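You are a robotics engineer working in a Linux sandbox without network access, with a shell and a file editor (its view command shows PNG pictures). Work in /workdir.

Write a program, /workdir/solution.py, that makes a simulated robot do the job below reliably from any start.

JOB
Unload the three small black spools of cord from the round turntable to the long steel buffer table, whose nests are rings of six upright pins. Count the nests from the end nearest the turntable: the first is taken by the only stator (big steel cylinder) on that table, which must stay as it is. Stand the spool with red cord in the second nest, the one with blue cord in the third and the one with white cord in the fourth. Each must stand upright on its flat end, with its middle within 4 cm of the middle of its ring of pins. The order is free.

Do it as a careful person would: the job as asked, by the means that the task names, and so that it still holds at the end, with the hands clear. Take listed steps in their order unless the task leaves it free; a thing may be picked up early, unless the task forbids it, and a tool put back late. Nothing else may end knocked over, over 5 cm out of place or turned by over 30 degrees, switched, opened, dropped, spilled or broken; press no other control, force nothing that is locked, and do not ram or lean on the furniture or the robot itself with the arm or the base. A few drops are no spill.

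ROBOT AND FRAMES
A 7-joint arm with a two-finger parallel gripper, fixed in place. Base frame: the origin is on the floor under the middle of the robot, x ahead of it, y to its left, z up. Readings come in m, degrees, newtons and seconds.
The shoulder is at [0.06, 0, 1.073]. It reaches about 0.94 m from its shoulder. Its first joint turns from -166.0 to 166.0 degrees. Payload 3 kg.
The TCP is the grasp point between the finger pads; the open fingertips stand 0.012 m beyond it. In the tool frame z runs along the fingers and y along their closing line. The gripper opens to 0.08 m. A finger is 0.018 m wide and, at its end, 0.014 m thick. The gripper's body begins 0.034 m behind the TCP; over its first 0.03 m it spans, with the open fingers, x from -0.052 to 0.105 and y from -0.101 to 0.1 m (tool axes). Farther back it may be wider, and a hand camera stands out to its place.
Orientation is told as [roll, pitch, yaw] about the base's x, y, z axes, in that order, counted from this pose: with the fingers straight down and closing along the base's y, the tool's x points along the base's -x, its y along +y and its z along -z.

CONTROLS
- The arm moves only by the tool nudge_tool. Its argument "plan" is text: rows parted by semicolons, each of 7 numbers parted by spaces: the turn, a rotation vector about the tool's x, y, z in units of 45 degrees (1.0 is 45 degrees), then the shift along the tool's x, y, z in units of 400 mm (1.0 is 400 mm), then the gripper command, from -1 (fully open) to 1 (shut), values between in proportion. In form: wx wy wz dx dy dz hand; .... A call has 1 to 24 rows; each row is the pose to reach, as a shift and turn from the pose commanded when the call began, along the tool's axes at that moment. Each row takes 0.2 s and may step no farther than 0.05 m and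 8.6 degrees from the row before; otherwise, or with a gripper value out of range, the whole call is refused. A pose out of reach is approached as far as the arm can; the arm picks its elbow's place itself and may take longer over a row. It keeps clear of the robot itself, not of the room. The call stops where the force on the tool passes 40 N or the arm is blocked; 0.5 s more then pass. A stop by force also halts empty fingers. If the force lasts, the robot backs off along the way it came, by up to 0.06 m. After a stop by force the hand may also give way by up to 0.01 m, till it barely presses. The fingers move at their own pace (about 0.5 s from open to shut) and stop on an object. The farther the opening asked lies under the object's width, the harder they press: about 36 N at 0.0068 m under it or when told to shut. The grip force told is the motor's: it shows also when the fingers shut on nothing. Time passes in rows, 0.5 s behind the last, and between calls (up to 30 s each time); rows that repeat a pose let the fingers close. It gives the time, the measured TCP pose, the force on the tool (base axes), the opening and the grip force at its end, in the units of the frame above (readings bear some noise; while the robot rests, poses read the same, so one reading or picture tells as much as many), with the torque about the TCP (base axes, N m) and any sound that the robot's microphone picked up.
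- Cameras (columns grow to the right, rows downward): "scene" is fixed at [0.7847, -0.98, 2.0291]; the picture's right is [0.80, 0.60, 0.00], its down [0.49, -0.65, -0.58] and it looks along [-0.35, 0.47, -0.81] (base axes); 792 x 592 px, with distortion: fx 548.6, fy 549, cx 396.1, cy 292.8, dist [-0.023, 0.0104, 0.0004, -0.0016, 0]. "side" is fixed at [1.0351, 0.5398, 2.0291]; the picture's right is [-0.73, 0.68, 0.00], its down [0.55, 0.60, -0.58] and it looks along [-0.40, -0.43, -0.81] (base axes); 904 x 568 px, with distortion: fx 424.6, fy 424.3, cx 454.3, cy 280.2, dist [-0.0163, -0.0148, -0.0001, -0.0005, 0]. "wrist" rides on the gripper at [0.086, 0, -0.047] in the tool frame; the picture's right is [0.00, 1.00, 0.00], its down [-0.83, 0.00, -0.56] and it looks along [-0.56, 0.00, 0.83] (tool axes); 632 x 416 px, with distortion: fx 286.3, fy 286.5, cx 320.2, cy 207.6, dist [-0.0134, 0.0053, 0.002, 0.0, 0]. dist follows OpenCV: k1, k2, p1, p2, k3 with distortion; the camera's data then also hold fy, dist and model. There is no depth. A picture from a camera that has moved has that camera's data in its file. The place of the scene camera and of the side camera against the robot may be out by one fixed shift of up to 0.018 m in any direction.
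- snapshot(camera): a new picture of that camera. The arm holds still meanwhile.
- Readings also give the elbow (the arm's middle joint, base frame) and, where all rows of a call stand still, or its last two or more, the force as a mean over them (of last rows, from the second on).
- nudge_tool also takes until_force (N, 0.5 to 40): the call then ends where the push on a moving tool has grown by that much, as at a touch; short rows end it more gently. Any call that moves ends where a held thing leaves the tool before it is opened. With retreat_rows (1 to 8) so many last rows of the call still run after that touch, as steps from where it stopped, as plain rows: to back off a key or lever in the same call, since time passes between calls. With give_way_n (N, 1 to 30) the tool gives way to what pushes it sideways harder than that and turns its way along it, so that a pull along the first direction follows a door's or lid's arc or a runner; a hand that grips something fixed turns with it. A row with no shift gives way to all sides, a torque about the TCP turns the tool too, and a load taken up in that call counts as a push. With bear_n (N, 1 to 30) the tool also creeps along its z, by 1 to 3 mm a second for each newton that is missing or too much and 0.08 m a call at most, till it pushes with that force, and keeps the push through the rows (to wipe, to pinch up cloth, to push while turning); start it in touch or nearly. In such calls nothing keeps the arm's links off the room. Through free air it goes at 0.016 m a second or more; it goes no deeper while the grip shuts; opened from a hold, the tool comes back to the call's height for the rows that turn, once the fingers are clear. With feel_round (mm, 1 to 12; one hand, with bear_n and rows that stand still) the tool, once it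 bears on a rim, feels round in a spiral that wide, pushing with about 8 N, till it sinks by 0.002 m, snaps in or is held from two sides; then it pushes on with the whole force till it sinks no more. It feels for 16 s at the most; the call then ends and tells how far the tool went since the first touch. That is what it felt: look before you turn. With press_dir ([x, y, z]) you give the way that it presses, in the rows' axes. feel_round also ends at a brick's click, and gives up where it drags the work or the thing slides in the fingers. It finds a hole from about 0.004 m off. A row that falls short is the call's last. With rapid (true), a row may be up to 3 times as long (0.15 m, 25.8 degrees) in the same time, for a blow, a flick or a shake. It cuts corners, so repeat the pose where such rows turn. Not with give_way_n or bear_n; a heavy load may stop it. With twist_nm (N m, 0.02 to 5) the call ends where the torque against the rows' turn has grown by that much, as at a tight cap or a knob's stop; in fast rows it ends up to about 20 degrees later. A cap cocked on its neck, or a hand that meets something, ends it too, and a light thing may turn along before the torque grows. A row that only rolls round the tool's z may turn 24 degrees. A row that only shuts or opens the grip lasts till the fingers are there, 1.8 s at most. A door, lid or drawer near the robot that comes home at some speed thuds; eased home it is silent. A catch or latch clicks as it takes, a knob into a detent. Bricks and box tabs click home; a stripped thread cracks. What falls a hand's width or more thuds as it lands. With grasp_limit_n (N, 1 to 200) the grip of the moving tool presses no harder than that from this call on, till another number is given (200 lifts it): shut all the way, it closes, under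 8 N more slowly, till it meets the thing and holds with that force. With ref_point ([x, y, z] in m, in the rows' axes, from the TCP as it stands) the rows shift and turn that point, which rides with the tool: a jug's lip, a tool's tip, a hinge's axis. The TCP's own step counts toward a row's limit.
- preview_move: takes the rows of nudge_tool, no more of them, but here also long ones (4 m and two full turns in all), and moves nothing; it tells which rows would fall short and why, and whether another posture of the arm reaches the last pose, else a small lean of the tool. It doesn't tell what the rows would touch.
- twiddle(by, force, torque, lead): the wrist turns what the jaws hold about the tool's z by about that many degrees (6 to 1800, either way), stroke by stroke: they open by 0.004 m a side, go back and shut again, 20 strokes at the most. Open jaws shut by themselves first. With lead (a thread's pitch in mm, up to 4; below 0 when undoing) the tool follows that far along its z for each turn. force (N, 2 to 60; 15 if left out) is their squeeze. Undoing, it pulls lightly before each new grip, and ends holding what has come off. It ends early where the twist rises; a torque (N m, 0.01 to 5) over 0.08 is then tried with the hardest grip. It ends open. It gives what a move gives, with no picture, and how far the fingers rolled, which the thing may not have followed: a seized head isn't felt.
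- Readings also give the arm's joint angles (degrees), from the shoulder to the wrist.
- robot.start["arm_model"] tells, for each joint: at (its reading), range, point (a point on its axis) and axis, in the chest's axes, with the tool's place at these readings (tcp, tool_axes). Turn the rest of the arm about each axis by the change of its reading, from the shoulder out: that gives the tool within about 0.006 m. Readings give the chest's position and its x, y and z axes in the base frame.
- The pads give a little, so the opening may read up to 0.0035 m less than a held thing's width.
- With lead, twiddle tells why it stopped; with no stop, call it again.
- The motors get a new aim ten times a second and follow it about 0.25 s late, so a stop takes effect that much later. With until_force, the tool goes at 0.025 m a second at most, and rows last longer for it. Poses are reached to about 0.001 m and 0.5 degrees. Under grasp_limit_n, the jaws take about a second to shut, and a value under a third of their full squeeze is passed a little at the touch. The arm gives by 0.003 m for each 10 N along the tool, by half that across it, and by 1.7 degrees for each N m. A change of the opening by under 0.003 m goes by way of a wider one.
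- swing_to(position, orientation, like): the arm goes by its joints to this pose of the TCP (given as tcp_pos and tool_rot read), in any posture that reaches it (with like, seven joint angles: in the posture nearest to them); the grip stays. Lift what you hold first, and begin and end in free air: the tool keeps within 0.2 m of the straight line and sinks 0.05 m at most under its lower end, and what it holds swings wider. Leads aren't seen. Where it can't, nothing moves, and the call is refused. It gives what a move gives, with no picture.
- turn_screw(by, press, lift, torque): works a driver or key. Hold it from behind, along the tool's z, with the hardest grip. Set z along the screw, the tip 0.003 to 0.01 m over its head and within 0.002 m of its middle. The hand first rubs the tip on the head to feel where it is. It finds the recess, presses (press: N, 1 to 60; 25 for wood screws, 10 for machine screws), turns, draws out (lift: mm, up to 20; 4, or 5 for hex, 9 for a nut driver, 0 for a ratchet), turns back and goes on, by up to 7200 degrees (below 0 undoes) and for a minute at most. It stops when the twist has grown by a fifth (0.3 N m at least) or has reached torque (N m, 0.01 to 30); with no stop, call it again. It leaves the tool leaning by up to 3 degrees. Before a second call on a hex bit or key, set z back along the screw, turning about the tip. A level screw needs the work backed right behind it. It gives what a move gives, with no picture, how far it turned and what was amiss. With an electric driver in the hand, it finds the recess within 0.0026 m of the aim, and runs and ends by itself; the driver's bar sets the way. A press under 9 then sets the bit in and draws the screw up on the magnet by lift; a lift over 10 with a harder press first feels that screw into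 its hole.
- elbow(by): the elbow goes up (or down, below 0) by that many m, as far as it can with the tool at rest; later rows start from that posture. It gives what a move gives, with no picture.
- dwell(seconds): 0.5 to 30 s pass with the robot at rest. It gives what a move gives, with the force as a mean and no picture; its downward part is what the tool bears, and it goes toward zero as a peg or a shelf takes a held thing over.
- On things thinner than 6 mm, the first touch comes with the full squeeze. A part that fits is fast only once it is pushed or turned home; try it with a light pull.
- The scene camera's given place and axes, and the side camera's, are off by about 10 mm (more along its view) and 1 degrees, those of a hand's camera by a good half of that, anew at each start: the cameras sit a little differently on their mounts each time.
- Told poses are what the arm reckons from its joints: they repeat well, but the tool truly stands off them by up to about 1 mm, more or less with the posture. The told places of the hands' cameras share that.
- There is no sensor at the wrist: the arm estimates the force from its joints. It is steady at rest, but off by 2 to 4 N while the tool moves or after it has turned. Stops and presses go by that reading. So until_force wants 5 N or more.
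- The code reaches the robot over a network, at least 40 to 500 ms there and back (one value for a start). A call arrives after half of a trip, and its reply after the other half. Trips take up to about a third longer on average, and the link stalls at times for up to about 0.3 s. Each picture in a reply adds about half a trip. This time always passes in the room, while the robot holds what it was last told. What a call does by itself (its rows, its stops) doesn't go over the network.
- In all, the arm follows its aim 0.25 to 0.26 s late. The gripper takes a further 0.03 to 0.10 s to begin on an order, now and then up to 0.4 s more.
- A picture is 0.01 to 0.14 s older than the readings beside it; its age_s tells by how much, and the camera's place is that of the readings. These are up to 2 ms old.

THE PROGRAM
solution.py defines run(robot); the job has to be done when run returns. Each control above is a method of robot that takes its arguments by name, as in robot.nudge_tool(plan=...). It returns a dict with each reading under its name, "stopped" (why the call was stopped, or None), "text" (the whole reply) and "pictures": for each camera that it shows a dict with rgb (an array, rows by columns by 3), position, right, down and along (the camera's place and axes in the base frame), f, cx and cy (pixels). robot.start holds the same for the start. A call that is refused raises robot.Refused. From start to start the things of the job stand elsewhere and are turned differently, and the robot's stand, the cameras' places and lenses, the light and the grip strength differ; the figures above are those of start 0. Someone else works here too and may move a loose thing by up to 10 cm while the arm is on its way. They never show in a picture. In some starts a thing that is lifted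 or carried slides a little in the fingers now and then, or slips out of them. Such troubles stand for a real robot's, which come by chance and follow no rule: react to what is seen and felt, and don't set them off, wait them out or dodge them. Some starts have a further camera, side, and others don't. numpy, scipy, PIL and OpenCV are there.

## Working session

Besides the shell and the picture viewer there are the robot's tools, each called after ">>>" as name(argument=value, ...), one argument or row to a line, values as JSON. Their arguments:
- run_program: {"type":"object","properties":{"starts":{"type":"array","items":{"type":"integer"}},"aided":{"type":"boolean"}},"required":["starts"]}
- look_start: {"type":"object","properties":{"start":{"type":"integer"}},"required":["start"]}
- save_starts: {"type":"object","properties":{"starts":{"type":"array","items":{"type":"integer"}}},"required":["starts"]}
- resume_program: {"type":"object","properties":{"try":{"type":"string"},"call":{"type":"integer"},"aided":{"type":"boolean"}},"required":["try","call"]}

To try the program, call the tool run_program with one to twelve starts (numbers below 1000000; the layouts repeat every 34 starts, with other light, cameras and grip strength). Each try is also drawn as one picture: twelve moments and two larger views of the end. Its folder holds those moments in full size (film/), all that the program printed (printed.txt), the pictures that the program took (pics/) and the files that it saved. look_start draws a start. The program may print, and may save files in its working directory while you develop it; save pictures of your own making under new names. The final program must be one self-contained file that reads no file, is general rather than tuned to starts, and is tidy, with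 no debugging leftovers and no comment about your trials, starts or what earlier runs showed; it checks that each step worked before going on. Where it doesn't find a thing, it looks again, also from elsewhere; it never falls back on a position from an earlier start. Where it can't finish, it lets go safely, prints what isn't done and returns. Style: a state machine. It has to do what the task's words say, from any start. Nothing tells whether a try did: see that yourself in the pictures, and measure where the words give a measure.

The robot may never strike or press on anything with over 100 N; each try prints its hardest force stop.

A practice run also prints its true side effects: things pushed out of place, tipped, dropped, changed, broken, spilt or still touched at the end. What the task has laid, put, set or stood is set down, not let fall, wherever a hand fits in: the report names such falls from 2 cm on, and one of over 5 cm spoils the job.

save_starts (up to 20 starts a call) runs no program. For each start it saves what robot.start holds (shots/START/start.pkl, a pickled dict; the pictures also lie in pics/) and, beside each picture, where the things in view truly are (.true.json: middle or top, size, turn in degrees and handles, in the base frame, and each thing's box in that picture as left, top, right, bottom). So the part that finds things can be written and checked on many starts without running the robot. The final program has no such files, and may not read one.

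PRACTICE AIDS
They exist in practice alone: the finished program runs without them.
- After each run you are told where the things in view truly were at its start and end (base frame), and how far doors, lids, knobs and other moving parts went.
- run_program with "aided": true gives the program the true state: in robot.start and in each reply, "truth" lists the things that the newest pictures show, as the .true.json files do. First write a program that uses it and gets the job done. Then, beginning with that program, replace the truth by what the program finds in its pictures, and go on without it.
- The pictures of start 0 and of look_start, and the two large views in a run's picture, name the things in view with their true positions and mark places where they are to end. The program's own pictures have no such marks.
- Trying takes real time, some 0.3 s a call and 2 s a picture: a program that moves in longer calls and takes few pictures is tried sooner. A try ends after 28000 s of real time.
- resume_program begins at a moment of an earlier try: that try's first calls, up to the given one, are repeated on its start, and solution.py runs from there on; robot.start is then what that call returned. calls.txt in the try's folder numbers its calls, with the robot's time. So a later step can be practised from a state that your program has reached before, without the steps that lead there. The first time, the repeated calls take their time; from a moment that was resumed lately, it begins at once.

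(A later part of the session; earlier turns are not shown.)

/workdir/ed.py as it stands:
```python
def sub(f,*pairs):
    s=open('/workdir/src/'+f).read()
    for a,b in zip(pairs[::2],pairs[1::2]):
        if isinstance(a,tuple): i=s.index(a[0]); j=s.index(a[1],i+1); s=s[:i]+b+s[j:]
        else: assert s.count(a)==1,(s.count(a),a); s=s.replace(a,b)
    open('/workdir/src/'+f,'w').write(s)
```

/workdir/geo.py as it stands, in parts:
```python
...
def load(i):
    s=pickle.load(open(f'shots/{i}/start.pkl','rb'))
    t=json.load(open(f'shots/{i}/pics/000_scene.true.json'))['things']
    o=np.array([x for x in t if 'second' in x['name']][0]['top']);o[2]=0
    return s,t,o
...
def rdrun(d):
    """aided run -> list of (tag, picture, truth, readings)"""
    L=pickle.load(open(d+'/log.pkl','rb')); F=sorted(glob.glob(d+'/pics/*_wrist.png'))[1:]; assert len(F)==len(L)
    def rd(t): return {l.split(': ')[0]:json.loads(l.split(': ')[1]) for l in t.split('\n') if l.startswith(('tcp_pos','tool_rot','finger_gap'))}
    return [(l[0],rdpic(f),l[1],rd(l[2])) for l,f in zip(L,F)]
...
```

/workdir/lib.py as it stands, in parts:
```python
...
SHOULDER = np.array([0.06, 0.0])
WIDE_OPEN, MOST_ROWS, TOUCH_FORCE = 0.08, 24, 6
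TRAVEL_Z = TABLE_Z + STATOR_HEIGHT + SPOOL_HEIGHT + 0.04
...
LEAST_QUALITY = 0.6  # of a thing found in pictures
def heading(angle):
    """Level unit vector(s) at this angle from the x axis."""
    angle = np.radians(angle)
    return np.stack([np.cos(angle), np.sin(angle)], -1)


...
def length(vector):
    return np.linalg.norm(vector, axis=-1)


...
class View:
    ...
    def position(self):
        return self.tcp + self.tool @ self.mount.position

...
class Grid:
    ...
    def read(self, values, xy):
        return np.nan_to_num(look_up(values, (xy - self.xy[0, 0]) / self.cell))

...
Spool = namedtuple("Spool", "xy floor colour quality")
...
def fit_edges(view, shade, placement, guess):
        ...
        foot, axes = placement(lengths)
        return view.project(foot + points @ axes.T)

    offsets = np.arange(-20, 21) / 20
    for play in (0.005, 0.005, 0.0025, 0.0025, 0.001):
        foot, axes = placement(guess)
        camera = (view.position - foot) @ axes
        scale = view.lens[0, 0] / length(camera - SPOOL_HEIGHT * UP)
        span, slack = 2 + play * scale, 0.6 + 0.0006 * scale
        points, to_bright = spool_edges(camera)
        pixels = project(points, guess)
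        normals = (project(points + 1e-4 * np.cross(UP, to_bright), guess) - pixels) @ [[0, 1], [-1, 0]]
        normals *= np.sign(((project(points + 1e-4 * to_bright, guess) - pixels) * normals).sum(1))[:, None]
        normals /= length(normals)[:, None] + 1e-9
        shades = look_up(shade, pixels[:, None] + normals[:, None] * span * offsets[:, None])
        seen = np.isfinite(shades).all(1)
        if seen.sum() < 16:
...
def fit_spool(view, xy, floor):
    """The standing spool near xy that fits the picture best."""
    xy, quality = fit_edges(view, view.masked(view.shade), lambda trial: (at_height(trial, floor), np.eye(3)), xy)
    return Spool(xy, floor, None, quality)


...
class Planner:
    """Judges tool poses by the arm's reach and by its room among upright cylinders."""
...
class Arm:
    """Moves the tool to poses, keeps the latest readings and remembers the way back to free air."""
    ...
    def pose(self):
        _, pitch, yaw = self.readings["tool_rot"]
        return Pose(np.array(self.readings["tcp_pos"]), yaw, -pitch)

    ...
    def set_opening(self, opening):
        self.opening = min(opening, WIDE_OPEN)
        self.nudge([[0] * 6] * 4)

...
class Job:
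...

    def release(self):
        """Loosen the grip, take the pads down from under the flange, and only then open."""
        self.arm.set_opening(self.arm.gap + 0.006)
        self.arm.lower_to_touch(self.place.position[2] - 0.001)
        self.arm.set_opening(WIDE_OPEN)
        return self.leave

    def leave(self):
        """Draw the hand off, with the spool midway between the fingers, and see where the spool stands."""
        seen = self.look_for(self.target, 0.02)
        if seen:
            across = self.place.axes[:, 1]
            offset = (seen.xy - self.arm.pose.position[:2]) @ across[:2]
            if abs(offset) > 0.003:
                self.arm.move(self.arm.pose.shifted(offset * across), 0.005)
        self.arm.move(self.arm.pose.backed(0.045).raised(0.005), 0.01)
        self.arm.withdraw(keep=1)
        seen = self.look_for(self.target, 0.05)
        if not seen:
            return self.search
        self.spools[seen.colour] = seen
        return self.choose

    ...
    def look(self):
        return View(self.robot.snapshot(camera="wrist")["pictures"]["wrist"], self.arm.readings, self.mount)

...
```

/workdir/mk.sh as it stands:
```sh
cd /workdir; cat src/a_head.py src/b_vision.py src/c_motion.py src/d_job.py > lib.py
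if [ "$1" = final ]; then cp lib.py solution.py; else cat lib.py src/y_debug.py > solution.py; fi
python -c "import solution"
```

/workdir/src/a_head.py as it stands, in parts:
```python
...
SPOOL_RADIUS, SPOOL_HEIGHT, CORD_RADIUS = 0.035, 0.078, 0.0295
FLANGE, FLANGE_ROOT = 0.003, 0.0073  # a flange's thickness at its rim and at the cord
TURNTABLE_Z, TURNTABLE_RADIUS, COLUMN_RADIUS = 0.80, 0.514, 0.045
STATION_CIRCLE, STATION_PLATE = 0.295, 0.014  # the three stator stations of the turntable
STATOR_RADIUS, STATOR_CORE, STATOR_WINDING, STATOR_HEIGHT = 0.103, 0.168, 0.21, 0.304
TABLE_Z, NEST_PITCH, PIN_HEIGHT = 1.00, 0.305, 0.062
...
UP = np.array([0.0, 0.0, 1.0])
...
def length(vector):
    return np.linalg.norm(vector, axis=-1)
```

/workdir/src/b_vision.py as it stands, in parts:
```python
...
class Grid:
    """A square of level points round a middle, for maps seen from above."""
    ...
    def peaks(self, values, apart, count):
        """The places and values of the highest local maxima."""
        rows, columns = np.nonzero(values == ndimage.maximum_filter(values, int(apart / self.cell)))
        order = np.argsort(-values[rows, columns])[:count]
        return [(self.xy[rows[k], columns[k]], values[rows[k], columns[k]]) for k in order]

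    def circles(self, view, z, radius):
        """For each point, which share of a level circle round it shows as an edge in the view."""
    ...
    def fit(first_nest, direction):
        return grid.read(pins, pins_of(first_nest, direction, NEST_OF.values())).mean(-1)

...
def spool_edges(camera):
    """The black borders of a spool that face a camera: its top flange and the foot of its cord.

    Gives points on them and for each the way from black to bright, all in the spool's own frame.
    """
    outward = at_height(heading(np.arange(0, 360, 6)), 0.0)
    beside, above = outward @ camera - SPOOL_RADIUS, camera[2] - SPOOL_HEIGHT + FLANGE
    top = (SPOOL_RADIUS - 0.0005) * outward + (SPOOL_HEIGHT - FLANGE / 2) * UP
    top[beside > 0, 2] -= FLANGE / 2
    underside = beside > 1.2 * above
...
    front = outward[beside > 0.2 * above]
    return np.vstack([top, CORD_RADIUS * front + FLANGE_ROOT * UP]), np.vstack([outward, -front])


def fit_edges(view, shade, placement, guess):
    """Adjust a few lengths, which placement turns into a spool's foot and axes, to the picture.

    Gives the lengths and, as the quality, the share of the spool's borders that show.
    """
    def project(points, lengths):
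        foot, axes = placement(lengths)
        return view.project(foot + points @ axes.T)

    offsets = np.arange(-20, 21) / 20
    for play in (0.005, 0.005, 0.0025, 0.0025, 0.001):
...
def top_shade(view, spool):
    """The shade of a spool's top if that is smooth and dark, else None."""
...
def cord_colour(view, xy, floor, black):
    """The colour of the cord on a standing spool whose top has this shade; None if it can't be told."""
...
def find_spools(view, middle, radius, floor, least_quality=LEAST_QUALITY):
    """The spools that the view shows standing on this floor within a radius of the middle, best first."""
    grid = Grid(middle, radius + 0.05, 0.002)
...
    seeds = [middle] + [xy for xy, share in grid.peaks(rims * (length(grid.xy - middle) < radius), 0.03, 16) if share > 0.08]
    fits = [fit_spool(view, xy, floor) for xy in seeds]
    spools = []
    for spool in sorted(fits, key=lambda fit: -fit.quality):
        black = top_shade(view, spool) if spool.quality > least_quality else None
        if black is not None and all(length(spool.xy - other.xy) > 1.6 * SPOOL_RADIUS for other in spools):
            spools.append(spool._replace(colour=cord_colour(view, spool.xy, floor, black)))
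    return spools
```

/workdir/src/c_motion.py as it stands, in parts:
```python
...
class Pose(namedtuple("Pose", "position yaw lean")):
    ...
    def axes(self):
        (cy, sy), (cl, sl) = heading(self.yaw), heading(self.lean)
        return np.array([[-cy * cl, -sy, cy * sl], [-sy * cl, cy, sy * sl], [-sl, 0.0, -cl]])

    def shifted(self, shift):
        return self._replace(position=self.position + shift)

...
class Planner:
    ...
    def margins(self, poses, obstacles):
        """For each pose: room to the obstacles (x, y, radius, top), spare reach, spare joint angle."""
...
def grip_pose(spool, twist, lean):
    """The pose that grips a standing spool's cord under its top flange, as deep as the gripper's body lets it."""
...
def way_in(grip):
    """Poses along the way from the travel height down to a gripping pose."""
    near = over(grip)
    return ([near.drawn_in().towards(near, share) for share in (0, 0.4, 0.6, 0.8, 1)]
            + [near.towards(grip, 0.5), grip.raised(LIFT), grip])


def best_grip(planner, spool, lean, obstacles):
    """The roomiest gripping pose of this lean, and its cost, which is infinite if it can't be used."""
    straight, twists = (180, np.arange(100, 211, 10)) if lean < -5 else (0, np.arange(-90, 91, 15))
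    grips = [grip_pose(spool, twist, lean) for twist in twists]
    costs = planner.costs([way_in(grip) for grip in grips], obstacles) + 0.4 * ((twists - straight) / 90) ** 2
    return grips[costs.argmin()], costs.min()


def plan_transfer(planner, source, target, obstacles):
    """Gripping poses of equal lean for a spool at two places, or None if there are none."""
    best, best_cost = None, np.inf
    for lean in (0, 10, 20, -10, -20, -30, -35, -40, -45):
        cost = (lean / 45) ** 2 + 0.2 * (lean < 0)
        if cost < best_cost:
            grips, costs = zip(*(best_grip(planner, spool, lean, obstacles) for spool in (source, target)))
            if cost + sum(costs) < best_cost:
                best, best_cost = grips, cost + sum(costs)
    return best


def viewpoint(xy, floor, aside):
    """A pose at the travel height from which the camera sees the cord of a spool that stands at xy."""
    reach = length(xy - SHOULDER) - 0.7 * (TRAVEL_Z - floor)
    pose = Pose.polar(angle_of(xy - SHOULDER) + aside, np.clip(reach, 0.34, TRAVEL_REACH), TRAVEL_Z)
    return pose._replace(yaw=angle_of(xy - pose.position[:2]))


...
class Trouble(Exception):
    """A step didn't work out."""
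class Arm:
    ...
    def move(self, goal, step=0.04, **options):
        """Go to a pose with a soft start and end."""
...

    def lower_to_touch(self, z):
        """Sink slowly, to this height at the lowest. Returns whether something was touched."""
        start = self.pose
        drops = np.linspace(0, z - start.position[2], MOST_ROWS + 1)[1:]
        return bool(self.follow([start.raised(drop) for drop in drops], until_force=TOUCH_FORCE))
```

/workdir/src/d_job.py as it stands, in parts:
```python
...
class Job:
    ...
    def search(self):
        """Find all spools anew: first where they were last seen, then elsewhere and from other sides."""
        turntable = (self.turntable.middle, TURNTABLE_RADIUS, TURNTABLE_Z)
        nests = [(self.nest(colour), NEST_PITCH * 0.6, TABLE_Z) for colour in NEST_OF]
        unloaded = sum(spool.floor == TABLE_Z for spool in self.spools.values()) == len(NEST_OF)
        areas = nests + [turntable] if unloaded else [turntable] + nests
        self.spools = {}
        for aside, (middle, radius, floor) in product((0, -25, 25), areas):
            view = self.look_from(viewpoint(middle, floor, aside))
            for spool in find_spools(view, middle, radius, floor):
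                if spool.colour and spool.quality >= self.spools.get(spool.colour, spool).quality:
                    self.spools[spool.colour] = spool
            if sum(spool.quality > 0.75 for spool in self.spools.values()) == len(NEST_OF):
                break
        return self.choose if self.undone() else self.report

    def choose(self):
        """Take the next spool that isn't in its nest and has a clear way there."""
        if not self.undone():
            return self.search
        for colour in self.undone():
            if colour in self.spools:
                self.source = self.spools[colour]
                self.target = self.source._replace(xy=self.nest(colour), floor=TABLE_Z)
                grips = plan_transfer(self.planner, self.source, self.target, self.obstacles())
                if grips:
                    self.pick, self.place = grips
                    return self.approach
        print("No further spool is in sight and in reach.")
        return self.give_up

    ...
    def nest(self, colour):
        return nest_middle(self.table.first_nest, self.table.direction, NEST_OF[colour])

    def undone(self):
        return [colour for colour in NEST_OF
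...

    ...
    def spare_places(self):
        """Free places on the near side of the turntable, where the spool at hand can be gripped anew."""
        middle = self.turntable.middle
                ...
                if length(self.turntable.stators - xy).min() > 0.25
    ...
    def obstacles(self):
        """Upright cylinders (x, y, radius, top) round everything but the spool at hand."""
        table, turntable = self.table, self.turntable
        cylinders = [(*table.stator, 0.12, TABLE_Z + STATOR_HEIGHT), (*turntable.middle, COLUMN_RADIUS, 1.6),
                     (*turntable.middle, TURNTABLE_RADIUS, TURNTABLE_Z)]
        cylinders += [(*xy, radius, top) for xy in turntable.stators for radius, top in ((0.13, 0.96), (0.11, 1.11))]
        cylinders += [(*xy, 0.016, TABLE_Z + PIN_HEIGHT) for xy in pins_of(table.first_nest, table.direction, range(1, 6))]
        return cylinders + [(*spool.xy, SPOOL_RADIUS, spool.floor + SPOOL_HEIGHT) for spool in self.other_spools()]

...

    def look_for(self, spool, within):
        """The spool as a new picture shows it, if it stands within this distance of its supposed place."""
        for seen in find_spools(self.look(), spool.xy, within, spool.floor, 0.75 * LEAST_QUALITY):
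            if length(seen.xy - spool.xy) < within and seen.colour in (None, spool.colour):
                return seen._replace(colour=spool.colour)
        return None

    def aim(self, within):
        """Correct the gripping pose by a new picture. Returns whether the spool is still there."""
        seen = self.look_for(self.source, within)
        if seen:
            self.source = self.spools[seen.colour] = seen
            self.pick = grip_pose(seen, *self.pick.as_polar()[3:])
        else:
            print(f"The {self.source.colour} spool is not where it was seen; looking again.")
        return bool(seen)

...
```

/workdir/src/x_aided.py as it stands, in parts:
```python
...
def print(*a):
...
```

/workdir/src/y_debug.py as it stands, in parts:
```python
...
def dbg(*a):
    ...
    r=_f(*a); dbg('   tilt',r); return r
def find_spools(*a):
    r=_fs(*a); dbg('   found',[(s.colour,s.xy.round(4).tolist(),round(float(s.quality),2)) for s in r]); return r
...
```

```bash
cd /workdir && python ana.py 'runs/008*'
```

```text
008_start18 r L0 r23/26 SLIDE15,t0@z0.89 l:q[] b L20 r43/15 SLIDE9,t5@z0.89 l:q[] w L-20 r43/27 SLIDE8,t10@z1.00 tilt10 SLIDE0,t0@z1.42 l:q[]
008_start19 r L10 r13/17 l:q0.69 b L-10 r41/31 SLIDE12,t5@z1.09 tilt5 b L-10 r24/31 SLIDE12,t6@z1.20 tilt6 w L20 r26/14 SLIDE9,t1@z0.89 l:q[]
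008_start20 r L0 r34/27 SLIDE13,t0@z1.42 l:q[] b L0 r41/27 SLIDE13,t0@z1.00 l:q[] w L-30 r20/25 SLIDE6,t2@z1.42
008_start21 r L10 r23/17 l:q[] b L-10 r41/31 w L-20 r33/27
008_start22 r L0 r37/27 l:q[] b L0 r41/27 l:q[] w L-30 r19/24 SLIDE5,t2@z1.42
008_start23 r L10 r41/18 l:q[] b L0 r41/25 l:q[] w L-35 r23/24 ref
008_start24 r L10 r41/16 l:q[] b L-10 r41/31 w L-20 r33/27
008_start25 r L10 r27/23 SLIDE12,t7@z1.42 SLIDE0,t3@z1.09 b L0 r41/26 a:q[] b L0 r37/26 SLIDE13,t0@z1.42 l:q[] w L-35 r36/26 SLIDE3,t4@z1.09
008_start26 r L0 r28/27 l:q[] b L0 r41/27 l:q[] w L-20 r43/27 l:q[]
008_start27 r L20 r21/12 a:q0.61 SLIDE10,t4@z1.09 tilt-3 l:q[] b L-40 r35/24 ref a:q0.57 w L-30 r43/24 a:q0.63 SLIDE5,t0@z1.42
008_start28 r L0 r41/27 l:q[] b L-10 r41/32 l:q[] w L-35 r30/25
008_start29 r L0 r41/26 l:q[] b L0 r41/27 l:q[] w L-20 r37/27
```

```bash
cd /workdir && cat > rel.py <<'E'
import sys,glob,re,ast,numpy as np
from lib import heading
for d in sorted(glob.glob(sys.argv[1])):
    L=open(d+'/log.txt').read().split('\n'); st=None; rows=[]
    def flush():
        if rows and (max(np.hypot(r[3]-rows[0][3],r[4]-rows[0][4]) for r in rows)>float(sys.argv[2]) or max(r[6] for r in rows[-2:])>1):
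            print(d[5:],name,'|'.join('%s g%.0f z%.0f (%.0f,%.0f,%.0f) t%d'%r for r in rows))
        rows.clear()
    for l in L:
        if l.startswith('=='):
            st=l.split()[1]
            if st in('choose','search'): flush()
            if st=='approach': w=l.replace('[',' ').replace(']',' ').split(); name=w[2]+w[7]
        elif ' gap ' in l: b=[ast.literal_eval(x) for x in re.findall(r'\[[-0-9., ]+\]',l)]; gap=float(l.split(' gap ')[1].split()[0])
        elif l.startswith('        T [(') and st in('set_down','release','leave'):
            c,t=min(ast.literal_eval(l[10:]),key=lambda x:np.linalg.norm(np.array(x[0])-b[0]))
            if not rows: o=np.array(b[0]); y=b[1][2]; fl=1. if o[2]>1 else .8
            e=(np.array(c)-o)[:2]*1000
            rows.append((st[0],gap*1e3,(b[0][2]-fl)*1e3,e@heading(y),e@heading(y+90),(c[2]-fl-.039)*1e3,t))
E
python rel.py 'runs/00[678]*' 5; python - <<'E'
import geo,glob,cv2,numpy as np
ims=[cv2.resize(p['rgb'][...,::-1],(480,320)) for tag,p,tr,r in geo.rdrun('runs/008_start27') if tag=='approach']
cv2.imwrite('v/ov.png',np.vstack([np.hstack(ims[k:k+3]) for k in (0,3,6)]))
E
grep -A12 '== approach' runs/008_start27/log.txt | grep found
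```

```text
008_start19 blue-10. s g57 z70 (-4,0,3) t5|s g57 z70 (-4,0,3) t5|r g64 z70 (-7,-4,2) t3|r g64 z68 (-7,-4,-0) t1|r g80 z67 (-7,-10,-0) t0|l g80 z68 (-7,-21,-0) t1|l g80 z118 (-5,-47,-0) t0
   found [('red', [0.4553, 0.5859], 1.0)]
   found [('red', [0.4552, 0.5857], 0.86)]
   46 swing_to REFUSED it found no way there; nothing moved
   found [(None, [0.379, 0.8171], 1.0)]
```

View /workdir/v/ov.png

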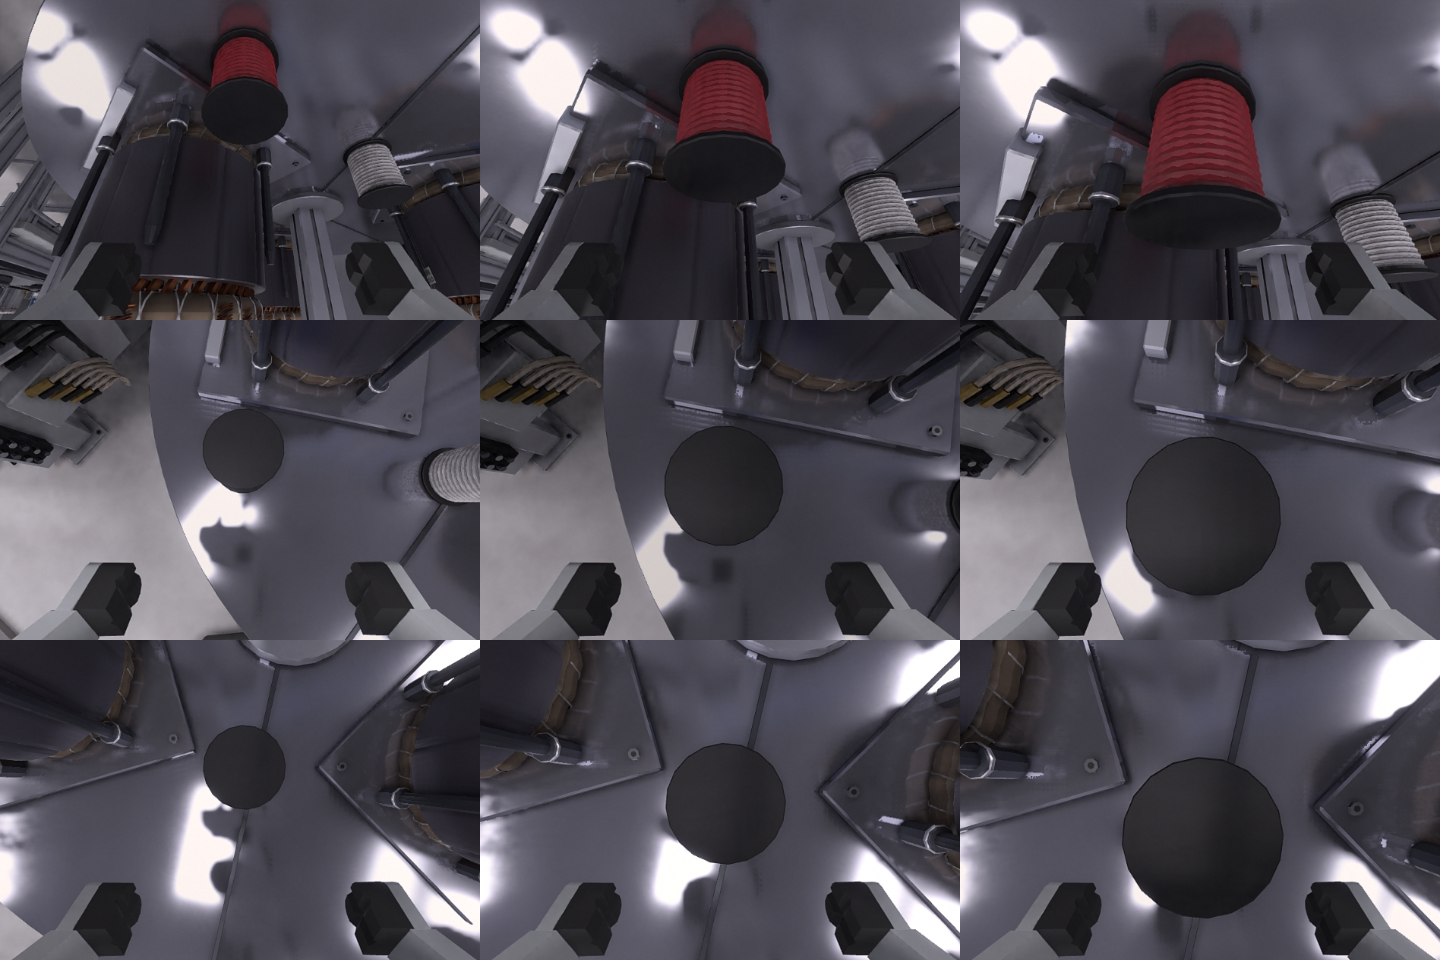

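```bash
cd /workdir && grep -A12 '== release' runs/008_start19/log.txt | sed -n 14,28p | cut -c1-130; cat > src/z_exp.py <<'E'
def run(robot):
    pl=Planner(robot.start) if 'arm_model' in robot.start else None; arm=Arm(robot,pl); arm.opening=0; o=arm.pose
    def say(t):
        r=arm.readings; s=min([x for x in r['truth'] if 'spool' in x['name']],key=lambda x:length(np.array(x['centre'])-r['tcp_pos'])); e=(np.array(s['centre'])-o.position)*1e3; h=(arm.pose.position-o.position)*1e3; A=heading([o.yaw,o.yaw+90])
        print(t,'gap %.1f'%(arm.gap*1e3),'hand',(A@h[:2]).round(),h[2].round(),'spool',(A@e[:2]).round(),s['centre'][2],s['tilt'],r['ft_force'],bool(r['stopped']))
    arm.set_opening(0); say('0')
    EXP
E
exp(){ python - "$1" <<'E'
import sys
open('/workdir/solution.py','w').write(open('/workdir/lib.py').read()+open('/workdir/src/z_exp.py').read().replace('EXP',sys.argv[1]))
E
}; declare -f exp > exp.sh
exp "arm.set_opening(.0636); say('loose'); arm.follow([o.raised(-.0007*k) for k in range(1,25)],until_force=12); say('12');  arm.move(o.raised(-.017),.001,until_force=25); say('25'); arm.set_opening(.08); say('open')"
```

```text
--
== release
   64 nudge 113.6 [0.3107, -0.576, 1.0699] [0.5, 9.8, 73.6] F [0.4, 0.5, 0.3] gap 0.064 15.8 [-56.7, 10.3, -8.6, 107.6, -6.4, 55.4
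        T [([0.312, -0.584, 1.041], 3)]
   65 nudge 115.4 [0.311, -0.5759, 1.0676] [0.0, 9.7, 73.5] F [-0.8, -0.8, 0.4] gap 0.0637 1.2 [-56.8, 10.3, -8.6, 108.0, -5.9, 54
        T [([0.312, -0.584, 1.039], 1)]
   66 nudge 116.9 [0.3109, -0.5759, 1.0672] [0.1, 9.7, 73.5] F [-0.5, -0.6, -0.9] gap 0.0795 0.1 [-56.8, 10.3, -8.6, 107.9, -6.0, 
        T [([0.318, -0.586, 1.039], 0)]
== leave
   67 snapshot # 18
   found [('blue', [0.3183, -0.5864], 0.92)]
   68 nudge 118.5 [0.3211, -0.5794, 1.0677] [0.1, 9.7, 73.5] F [-1.1, -0.4, -0.9] gap 0.0795 0.1 [-56.4, 11.6, -8.4, 106.1, -5.9, 
        T [([0.329, -0.589, 1.039], 1)]
   69 nudge 120.4 [0.323, -0.5712, 1.1177] [0.0, 9.7, 73.5] F [-2.1, 0.0, -1.3] gap 0.0795 0.0 [-55.7, 8.5, -8.4, 102.8, -6.0, 61.
--
```

>>> resume_program(
  try="008_start19",
  call=63,
  aided=true,
)

```text
start 19: the program ran to its end; ended at 121 s after 5 calls; force stops 0; side effects: none; picture: runs/009_start19/film.png
truly, at the start (base frame, m): lacing cord spool middle [0.564, 0.401, 0.839], turned -132.0 degrees; buffer table second nest top [0.525, -0.369, 1.0], turned 45.0 degrees; lacing cord spool middle [0.316, 0.523, 0.839], turned -142.0 degrees; buffer table third nest top [0.309, -0.585, 1.0], turned 45.0 degrees; lacing cord spool middle [0.544, 0.699, 0.839], turned 34.0 degrees; buffer table fourth nest top [0.093, -0.8, 1.0], turned 45.0 degrees; stator middle [0.698, -0.233, 1.152], turned -41.0 degrees
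truly, at the end (base frame, m): lacing cord spool middle [0.524, -0.36, 1.039], turned -134.0 degrees; buffer table second nest top [0.525, -0.369, 1.0], turned 45.0 degrees; lacing cord spool middle [0.311, -0.583, 1.039], turned 63.0 degrees; buffer table third nest top [0.309, -0.585, 1.0], turned 45.0 degrees; lacing cord spool middle [0.544, 0.699, 0.839], turned 34.0 degrees; buffer table fourth nest top [0.093, -0.8, 1.0], turned 45.0 degrees; stator middle [0.698, -0.233, 1.152], turned -41.0 degrees
truly, parts that move: rotary table turns from 0 (shut) to 360 (open) degrees: 0 at the start, 0 to 0 on the way, -0 at the end
0 gap 57.4 hand [0. 0.] 0.0 spool [-4.  0.] 1.042 5 [0.4, 0.1, 1.3] False
loose gap 64.0 hand [0. 0.] -0.0 spool [-6. -3.] 1.041 3 [-0.1, -0.2, -0.5] False
12 gap 63.4 hand [ 0. -0.] -4.0 spool [-7. -2.] 1.039 0 [0.4, -0.1, 0.8] True
25 gap 63.4 hand [0. 0.] -16.0 spool [-7. -2.] 1.039 0 [-0.1, 1.2, 0.1] False
open gap 79.9 hand [0. 0.] -17.0 spool [-7. -2.] 1.039 0 [-1.0, 1.4, -0.3] False
```

```bash
cd /workdir && python - <<'E'
from ed import sub
sub('c_motion.py',"def lower_to_touch(self, z):","def lower_to_touch(self, z, force=TOUCH_FORCE):","until_force=TOUCH_FORCE))","until_force=force))")
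sub('b_vision.py',"0.6 + 0.0006 * scale","0.5 + 0.0009 * scale")
sub('d_job.py',("    def release(self):","        self.arm.move(self.arm.pose.backed"),'''    def release(self):
        """Loosen the grip and take the pads down from under the flange, which can stick to them; then open."""
        for opening in self.arm.gap + np.array([0.006, 0.009, 0.012]):
            self.arm.set_opening(opening)
            self.arm.lower_to_touch(self.place.position[2] - 0.001, FREEING_FORCE)
            if self.arm.pose.position[2] < self.place.position[2] + 0.002:
                self.arm.set_opening(WIDE_OPEN)
                return self.leave
        self.arm.set_opening(0)
        raise Trouble("the spool didn't come free of the fingers")

    def leave(self):
        """Draw the hand off, with the spool midway between the fingers, and see where the spool stands."""
        seen = fit_spool(self.look(), self.target.xy, self.target.floor)
        across = self.place.axes[:, 1]
        offset = (seen.xy - self.arm.pose.position[:2]) @ across[:2]
        if seen.quality > LEAST_QUALITY and abs(offset) > 0.003:
            self.arm.move(self.arm.pose.shifted(offset * across), 0.005)
'''
)
sub('a_head.py',"WIDE_OPEN, MOST_ROWS, TOUCH_FORCE = 0.08, 24, 6","WIDE_OPEN, MOST_ROWS = 0.08, 24\nTOUCH_FORCE, FREEING_FORCE = 6, 25")
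E
sh mk.sh; cat > tplan3.py <<'E'
from lib import *
import geo,re
C=[(2,.805,.794),(3,.782,.781),(4,.862,.621),(8,.751,.798),(8,.749,.784),(8,.77,.772),(12,.793,.784),(17,.795,.773),(19,.802,.789),(22,.786,.81),(27,.734,.798),(29,.766,.785),(31,.797,.798),(31,.774,.797),(5,.71,.735),(14,.749,.768),(17,.778,.789),(19,.772,.809),(23,.741,.803),(27,.773,.767)]
for k,u,v in C:
    s,T,o=geo.load(k); o=o[:2]; pl=Planner(s); eu,ev=heading(45),heading(135)
    room=lambda u,v:o+u*eu+v*ev
    st=np.array([x for x in T if 'stator' in x['name']][0]['centre'][:2])
    tc=room(.897,.728); S=(room(.752,.472),room(.745,.982))
    obs=[(*st,.12,1.304),(*tc,.045,1.6),(*tc,.51,.8)]
    for c in S: obs+=[(*c,.13,.96),(*c,.11,1.11)]
    sp=Spool(room(u,v),.8,None,1); out='%d %.3f %.3f r%.3f:'%(k,u,v,length(sp.xy-SHOULDER))
    for lean in (20,30,40,-20,-30,-40,-45,-55,-65):
        tw=np.arange(-90,91,10) if lean>0 else np.r_[np.arange(100,225,5),np.arange(-135,-95,5)]
        W=[way_in(grip_pose(sp,t,lean)) for t in tw]
        r,re_,a=(m.reshape(len(W),-1).min(1) for m in pl.margins([p for w in W for p in w],obs))
        r=np.where((re_>0)&(a>2),r,-1)
        out+=' L%d:'%lean+('%d@%d'%(r.max()*1e3,tw[r.argmax()]) if r.max()>-1 else '-')
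    print(out)
E
python tplan3.py
```

```text
2 0.805 0.794 r0.925: L20:- L30:- L40:- L-20:- L-30:- L-40:- L-45:-20@185 L-55:-22@180 L-65:-20@180
3 0.782 0.781 r0.932: L20:- L30:- L40:- L-20:- L-30:- L-40:- L-45:- L-55:- L-65:-
4 0.862 0.621 r0.930: L20:- L30:- L40:- L-20:- L-30:- L-40:- L-45:- L-55:- L-65:-
8 0.751 0.798 r0.939: L20:- L30:- L40:- L-20:- L-30:- L-40:- L-45:- L-55:- L-65:-
8 0.749 0.784 r0.932: L20:- L30:- L40:- L-20:- L-30:- L-40:- L-45:- L-55:- L-65:-
8 0.770 0.772 r0.948: L20:- L30:- L40:- L-20:- L-30:- L-40:- L-45:- L-55:- L-65:-
12 0.793 0.784 r0.910: L20:- L30:- L40:10@20 L-20:- L-30:- L-40:-12@185 L-45:-16@180 L-55:-13@180 L-65:-10@180
17 0.795 0.773 r0.882: L20:- L30:10@30 L40:10@20 L-20:- L-30:-8@190 L-40:-10@185 L-45:-14@180 L-55:-12@180 L-65:-17@175
19 0.802 0.789 r0.892: L20:- L30:-11@20 L40:6@30 L-20:- L-30:-22@190 L-40:-24@185 L-45:-14@-135 L-55:-26@180 L-65:-30@165
22 0.786 0.810 r0.931: L20:- L30:- L40:- L-20:- L-30:- L-40:- L-45:- L-55:- L-65:-
27 0.734 0.798 r0.945: L20:- L30:- L40:- L-20:- L-30:- L-40:- L-45:- L-55:- L-65:-
29 0.766 0.785 r0.885: L20:- L30:23@30 L40:17@20 L-20:- L-30:-4@190 L-40:-5@185 L-45:-10@180 L-55:-5@180 L-65:-10@175
31 0.797 0.798 r0.855: L20:-13@30 L30:-6@30 L40:0@30 L-20:-25@195 L-30:-25@190 L-40:-26@185 L-45:-20@-135 L-55:-27@180 L-65:-30@160
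31 0.774 0.797 r0.832: L20:-1@30 L30:8@30 L40:17@30 L-20:-20@195 L-30:-12@-125 L-40:-10@-130 L-45:-9@-135 L-55:-20@180 L-65:-30@155
5 0.710 0.735 r0.926: L20:- L30:- L40:- L-20:- L-30:- L-40:- L-45:- L-55:30@160 L-65:10@160
14 0.749 0.768 r0.926: L20:- L30:- L40:- L-20:- L-30:- L-40:- L-45:- L-55:18@180 L-65:-10@160
17 0.778 0.789 r0.869: L20:-13@20 L30:8@30 L40:16@30 L-20:-19@195 L-30:-19@190 L-40:-7@-130 L-45:-2@-135 L-55:-20@-135 L-65:-25@175
19 0.772 0.809 r0.868: L20:-29@20 L30:7@40 L40:10@40 L-20:-30@170 L-30:-30@165 L-40:-3@-130 L-45:5@-135 L-55:-8@-135 L-65:-20@-135
23 0.741 0.803 r0.899: L20:- L30:-13@10 L40:16@30 L-20:- L-30:-13@190 L-40:-14@185 L-45:-19@180 L-55:-9@-135 L-65:-18@175
27 0.773 0.767 r0.968: L20:- L30:- L40:- L-20:- L-30:- L-40:- L-45:- L-55:- L-65:-
```

```bash
cd /workdir && python - <<'E'
from ed import sub
sub('b_vision.py',("    underside = beside > 1.2","\n\ndef fit_edges"),'''    underside = beside > max(1.2 * above, 0)
    top[underside] = CORD_RADIUS * outward[underside] + (SPOOL_HEIGHT - FLANGE_ROOT) * UP
    shown, front = (beside > 0) | (above > 0), outward[beside > max(0.2 * above, 0)]
    return np.vstack([top[shown], CORD_RADIUS * front + FLANGE_ROOT * UP]), np.vstack([outward[shown], -front])
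''')
sub('c_motion.py',("    for lean in (0, 10, 20, -10","    return best\n"),'''    for lean in USUAL_LEANS + STEEP_LEANS:
        grips, cost = [], (lean / 45) ** 2 + 0.2 * (lean < 0) + 1.5 * (lean in STEEP_LEANS)
        for spool in (source, target):
            if cost < best_cost:
                grip, grip_cost = best_grip(planner, spool, lean, obstacles)
                grips, cost = grips + [grip], cost + grip_cost
        if cost < best_cost:
            best, best_cost = grips, cost
''')
sub('a_head.py',"LIFT = ","USUAL_LEANS, STEEP_LEANS = (0, 10, 20, -10, -20, -30, -35, -40, -45), (30, 40, -55)\nLIFT = ")
sub('d_job.py',('        """Take the next spool',"        print(\"No further"),'''        """Take the next spool that has a clear way to its nest, or else to a nearer place to grip it anew."""
        if not self.undone():
            return self.search
        for source in [self.spools[colour] for colour in self.undone() if colour in self.spools]:
            self.source = source
            nearer = [spare for spare in self.spare_places() if reach_to(spare.xy) < reach_to(source.xy) - 0.05]
            for target in [source._replace(xy=self.nest(source.colour), floor=TABLE_Z)] + nearer:
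                grips = plan_transfer(self.planner, source, target, self.obstacles())
                if grips:
                    self.target, (self.pick, self.place) = target, grips
                    return self.approach
''',
"        cylinders += [(*xy, radius, top) for xy in turntable.stators for radius, top in ((0.13, 0.96), (0.11, 1.11))]",
"        cylinders += [(*xy, radius, TURNTABLE_Z + height) for xy in turntable.stators for radius, height in STATION]",
("    def look_for(","    def aim("),'''    def look_for(self, spool, within):
        """The spool as a new picture shows it, if it stands within this distance of its supposed place."""
        seen = spool_fits(self.look(), spool.xy, within, spool.floor)[0]
        if seen.quality > 0.8 * LEAST_QUALITY and length(seen.xy - spool.xy) < within:
            return seen._replace(colour=spool.colour)
        return None

''')
sub('b_vision.py',("def find_spools","        if black is not None"),'''def spool_fits(view, middle, radius, floor):
    """Spools fitted at the middle and wherever a rim of their size shows within the radius, best first."""
    grid = Grid(middle, radius + 0.05, 0.002)
    rims = grid.circles(view, floor + SPOOL_HEIGHT - FLANGE / 2, SPOOL_RADIUS) * (length(grid.xy - middle) < radius)
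    seeds = [middle] + [xy for xy, share in grid.peaks(rims, 0.03, 16) if share > 0.08]
    return sorted((fit_spool(view, xy, floor) for xy in seeds), key=lambda fit: -fit.quality)


def find_spools(view, middle, radius, floor):
    """The spools that the view shows standing on this floor, with their cord in sight."""
    spools = []
    for spool in spool_fits(view, middle, radius, floor):
        black = top_shade(view, spool) if spool.quality > LEAST_QUALITY else None
''',("        if black is not None","    return spools"),'''        colour = black and cord_colour(view, spool.xy, floor, black)
        if colour:
            spools.append(spool._replace(colour=colour))
''')
sub('d_job.py',"if spool.colour and spool.quality >=","if spool.quality >=")
sub('a_head.py',"STATOR_RADIUS, STATOR_CORE","STATION = ((0.2, 0.016), (0.13, 0.16), (0.11, 0.31))  # radius and height round a plate, its posts and its stator\nSTATOR_RADIUS, STATOR_CORE",
'''axis=-1)

''','''axis=-1)


def reach_to(xy):
    return length(xy - SHOULDER)

''')
sub('c_motion.py',"reach = length(xy - SHOULDER) -","reach = reach_to(xy) -")
sub('y_debug.py',"def find_spools(*a):","""FORCE={'red':30,'blue':-55,'white':40}
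def plan_transfer(pl,s,t,o,_f=plan_transfer,_d=(USUAL_LEANS,STEEP_LEANS)):
    global USUAL_LEANS,STEEP_LEANS
    USUAL_LEANS,STEEP_LEANS=((FORCE[s.colour],),()) if s.colour in FORCE else _d
    r=_f(pl,s,t,o)
    if r: FORCE.pop(s.colour,0)
    return r
def spool_fits(*a,_f=spool_fits):
    r=_f(*a)
    if a[2]<.1: dbg('   found',[(None,r[0].xy.round(4).tolist(),round(float(r[0].quality),2))])
    return r
def find_spools(*a):""")
E
sh mk.sh
```

```text
(no output)
```

>>> run_program(
  starts=[19,20,31,25],
  aided=true,
)

```text
start 19: the program ran to its end; ended at 302 s after 160 calls; force stops 0; side effects: none; picture: runs/010_start19/film.png
truly, at the start (base frame, m): lacing cord spool middle [0.564, 0.401, 0.839], turned -132.0 degrees; buffer table second nest top [0.525, -0.369, 1.0], turned 45.0 degrees; lacing cord spool middle [0.316, 0.523, 0.839], turned -142.0 degrees; buffer table third nest top [0.309, -0.585, 1.0], turned 45.0 degrees; lacing cord spool middle [0.544, 0.699, 0.839], turned 34.0 degrees; buffer table fourth nest top [0.093, -0.8, 1.0], turned 45.0 degrees; stator middle [0.698, -0.233, 1.152], turned -41.0 degrees
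truly, at the end (base frame, m): lacing cord spool middle [0.523, -0.359, 1.039], turned -120.0 degrees; buffer table second nest top [0.525, -0.369, 1.0], turned 45.0 degrees; lacing cord spool middle [0.307, -0.577, 1.039], turned 27.0 degrees; buffer table third nest top [0.309, -0.585, 1.0], turned 45.0 degrees; lacing cord spool middle [0.09, -0.787, 1.039], turned -100.0 degrees; buffer table fourth nest top [0.093, -0.8, 1.0], turned 45.0 degrees; stator middle [0.698, -0.233, 1.152], turned -41.0 degrees
truly, parts that move: rotary table turns from 0 (shut) to 360 (open) degrees: 0 at the start, 0 to 0 on the way, 0 at the end
set_down: the spool didn't come to stand at the height of its place
release: the spool didn't come free of the fingers
carry: stopped in row 8: the held thing left the tool; the commanded pose is now the measured one
Done: all three spools stand in their nests.

start 20: the program ran to its end; ended at 304 s after 136 calls; force stops 0; side effects: spool tipped; picture: runs/010_start20/film.png
truly, at the start (base frame, m): lacing cord spool middle [0.401, 0.566, 0.839], turned -137.0 degrees; buffer table second nest top [0.454, -0.298, 1.0], turned 45.0 degrees; lacing cord spool middle [0.298, 0.607, 0.839], turned 91.0 degrees; buffer table third nest top [0.238, -0.514, 1.0], turned 45.0 degrees; lacing cord spool middle [0.476, 0.747, 0.839], turned -92.0 degrees; buffer table fourth nest top [0.022, -0.73, 1.0], turned 45.0 degrees; stator middle [0.716, -0.164, 1.152], turned -150.0 degrees
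truly, at the end (base frame, m): lacing cord spool middle [0.459, -0.278, 1.035], turned 144.0 degrees; buffer table second nest top [0.454, -0.298, 1.0], turned 45.0 degrees; lacing cord spool middle [0.239, -0.505, 1.039], turned -93.0 degrees; buffer table third nest top [0.238, -0.514, 1.0], turned 45.0 degrees; lacing cord spool middle [0.02, -0.716, 1.039], turned 144.0 degrees; buffer table fourth nest top [0.022, -0.73, 1.0], turned 45.0 degrees; stator middle [0.716, -0.164, 1.152], turned -150.0 degrees
truly, parts that move: rotary table turns from 0 (shut) to 360 (open) degrees: 0 at the start, 0 to 0 on the way, -0 at the end
carry: stopped in row 7: the held thing left the tool; the commanded pose is now the measured one
No further spool is in sight and in reach.
Not done: the red spool was not seen standing in nest 2.

start 31: the program ran to its end; ended at 244 s after 126 calls; force stops 0; side effects: none; picture: runs/010_start31/film.png
truly, at the start (base frame, m): lacing cord spool middle [0.489, 0.345, 0.839], turned 76.0 degrees; buffer table second nest top [0.454, -0.369, 1.0], turned 45.0 degrees; lacing cord spool middle [0.194, 0.583, 0.839], turned -70.0 degrees; buffer table third nest top [0.238, -0.585, 1.0], turned 45.0 degrees; lacing cord spool middle [0.46, 0.688, 0.839], turned 17.0 degrees; buffer table fourth nest top [0.023, -0.8, 1.0], turned 45.0 degrees; stator middle [0.588, -0.084, 1.152], turned 43.0 degrees
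truly, at the end (base frame, m): lacing cord spool middle [0.457, -0.362, 1.039], turned -35.0 degrees; buffer table second nest top [0.454, -0.369, 1.0], turned 45.0 degrees; lacing cord spool middle [0.244, -0.58, 1.039], turned 172.0 degrees; buffer table third nest top [0.238, -0.585, 1.0], turned 45.0 degrees; lacing cord spool middle [0.026, -0.794, 1.039], turned -119.0 degrees; buffer table fourth nest top [0.023, -0.8, 1.0], turned 45.0 degrees; stator middle [0.588, -0.084, 1.152], turned 43.0 degrees
truly, parts that move: rotary table turns from 0 (shut) to 360 (open) degrees: 0 at the start, 0 to 0 on the way, 0 at the end
The blue spool has tilted in the fingers by 32 degrees.
The white spool has tilted in the fingers by 10 degrees.
Done: all three spools stand in their nests.

start 25: the program ran to its end; ended at 236 s after 127 calls; force stops 0; side effects: none; picture: runs/010_start25/film.png
truly, at the start (base frame, m): lacing cord spool middle [0.48, 0.638, 0.839], turned 138.0 degrees; buffer table second nest top [0.489, -0.263, 1.0], turned 45.0 degrees; lacing cord spool middle [0.236, 0.74, 0.839], turned 143.0 degrees; buffer table third nest top [0.274, -0.479, 1.0], turned 45.0 degrees; lacing cord spool middle [0.51, 0.74, 0.839], turned -34.0 degrees; buffer table fourth nest top [0.058, -0.694, 1.0], turned 45.0 degrees; stator middle [0.622, 0.007, 1.152], turned 177.0 degrees
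truly, at the end (base frame, m): lacing cord spool middle [0.491, -0.255, 1.039], turned 27.0 degrees; buffer table second nest top [0.489, -0.263, 1.0], turned 45.0 degrees; lacing cord spool middle [0.283, -0.476, 1.039], turned -75.0 degrees; buffer table third nest top [0.274, -0.479, 1.0], turned 45.0 degrees; lacing cord spool middle [0.056, -0.684, 1.039], turned -129.0 degrees; stator middle [0.622, 0.007, 1.152], turned 177.0 degrees
truly, parts that move: rotary table turns from 0 (shut) to 360 (open) degrees: 0 at the start, 0 to 0 on the way, 0 at the end
The red spool is not where it was seen; looking again.
Done: all three spools stand in their nests.
```

```bash
cd /workdir && python ana.py 'runs/010*'; python rel.py 'runs/010*' 4
```

```text
010_start19 r L30 r30/1 ref a:q0.69 SLIDE4,t1@z1.42 b L-55 r42/11 ref SLIDE3,t3@z1.42 SLIDE0,t11@z1.42 RECOVER SLIDE2,t21@z1.42 RECOVER SLIDE73,t0@z0.94 RECOVER b L-10 r41/32 w L40 r17/11 ref a:q0.61 SLIDE2,t4@z1.42 SLIDE1,t9@z1.42 SLIDE0,t13@z1.42
010_start20 r L30 r19/5 SLIDE5,t11@z0.89 SLIDE0,t15@z1.42 SLIDE33,t90@z1.09 RECOVER b L-55 r42/13 ref SLIDE4,t7@z1.42 w L40 r17/8 ref ref SLIDE4,t9@z1.42 ref SLIDE0,t17@z1.42 GIVE_UP
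010_start25 r L30 r30/9 a:q0.44 r L-20 r38/29 b L-55 r42/12 SLIDE0,t23@z0.96 SLIDE3,t29@z1.42 ref ref w L40 r17/14 ref a:q0.63 SLIDE3,t26@z0.98 SLIDE5,t32@z1.18
010_start31 r L30 r39/10 ref a:q0.63 b L-55 r42/14 ref tilt32 SLIDE1,t33@z1.42 w L40 r17/9 ref tilt-10 SLIDE1,t10@z1.42
010_start19 blue-55. s g57 z89 (-6,1,24) t13|s g57 z87 (-5,1,22) t13|s g57 z85 (-3,0,20) t13|s g57 z82 (-0,-0,17) t13|s g57 z78 (1,-1,13) t14|s g57 z-122 (1056,-261,-190) t21|s g57 z-122 (1056,-260,-190) t21|r g69 z-123 (1052,-251,-198) t4|r g69 z-124 (1052,-251,-199) t2|r g69 z-124 (1052,-251,-199) t2|r g69 z-127 (1053,-252,-200) t0|r g69 z-127 (1053,-252,-200) t0|r g69 z-129 (1053,-252,-200) t0|r g69 z-128 (1053,-252,-200) t0
010_start19 white40. s g57 z73 (9,-1,7) t13|s g57 z73 (8,-1,7) t13|r g69 z73 (1,-2,2) t2|r g69 z71 (1,-3,1) t1|r g69 z71 (1,-2,1) t1|r g69 z70 (0,-2,-0) t0|r g69 z69 (0,-2,-0) t0|r g69 z60 (1,-1,-0) t0|r g80 z60 (1,-1,-0) t0|l g80 z99 (1,-1,-0) t0
010_start20 white40. s g57 z75 (8,1,8) t16|s g57 z75 (8,1,8) t16|r g69 z75 (-0,1,3) t5|r g69 z73 (-1,1,1) t2|r g69 z73 (-0,1,1) t1|r g69 z71 (1,-0,-0) t0|r g70 z71 (1,1,-0) t0|r g69 z60 (1,1,-0) t0|r g80 z60 (1,1,-0) t0|l g80 z100 (1,1,-0) t0
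010_start25 blue-55. s g57 z81 (2,0,12) t32|s g57 z81 (2,0,13) t32|r g69 z81 (6,-4,10) t22|r g69 z80 (7,-5,10) t20|r g69 z80 (6,-5,10) t20|r g69 z65 (-4,-6,1) t1|r g69 z65 (-4,-7,1) t2|r g69 z61 (-5,-7,-0) t0|r g80 z60 (-6,-6,-0) t0|l g80 z60 (-6,-7,-0) t0|l g80 z91 (-6,-7,-0) t0
010_start25 white40. s g55 z83 (5,-0,12) t31|s g55 z82 (5,-0,12) t31|r g69 z82 (2,-0,11) t25|r g69 z82 (1,-1,11) t25|r g69 z82 (0,-1,11) t24|r g67 z61 (2,-2,-0) t0|r g80 z61 (2,-2,-0) t0|l g80 z61 (2,-2,-0) t0|l g80 z101 (2,-2,-0) t0
010_start31 blue-55. s g57 z75 (5,1,13) t32|s g57 z75 (5,1,13) t32|r g63 z75 (8,0,12) t29|r g63 z71 (-2,-1,6) t11|r g66 z71 (-2,-1,6) t11|r g66 z57 (-8,-1,-0) t0|r g80 z57 (-8,-1,-0) t0|l g80 z103 (-8,-1,-0) t0
```

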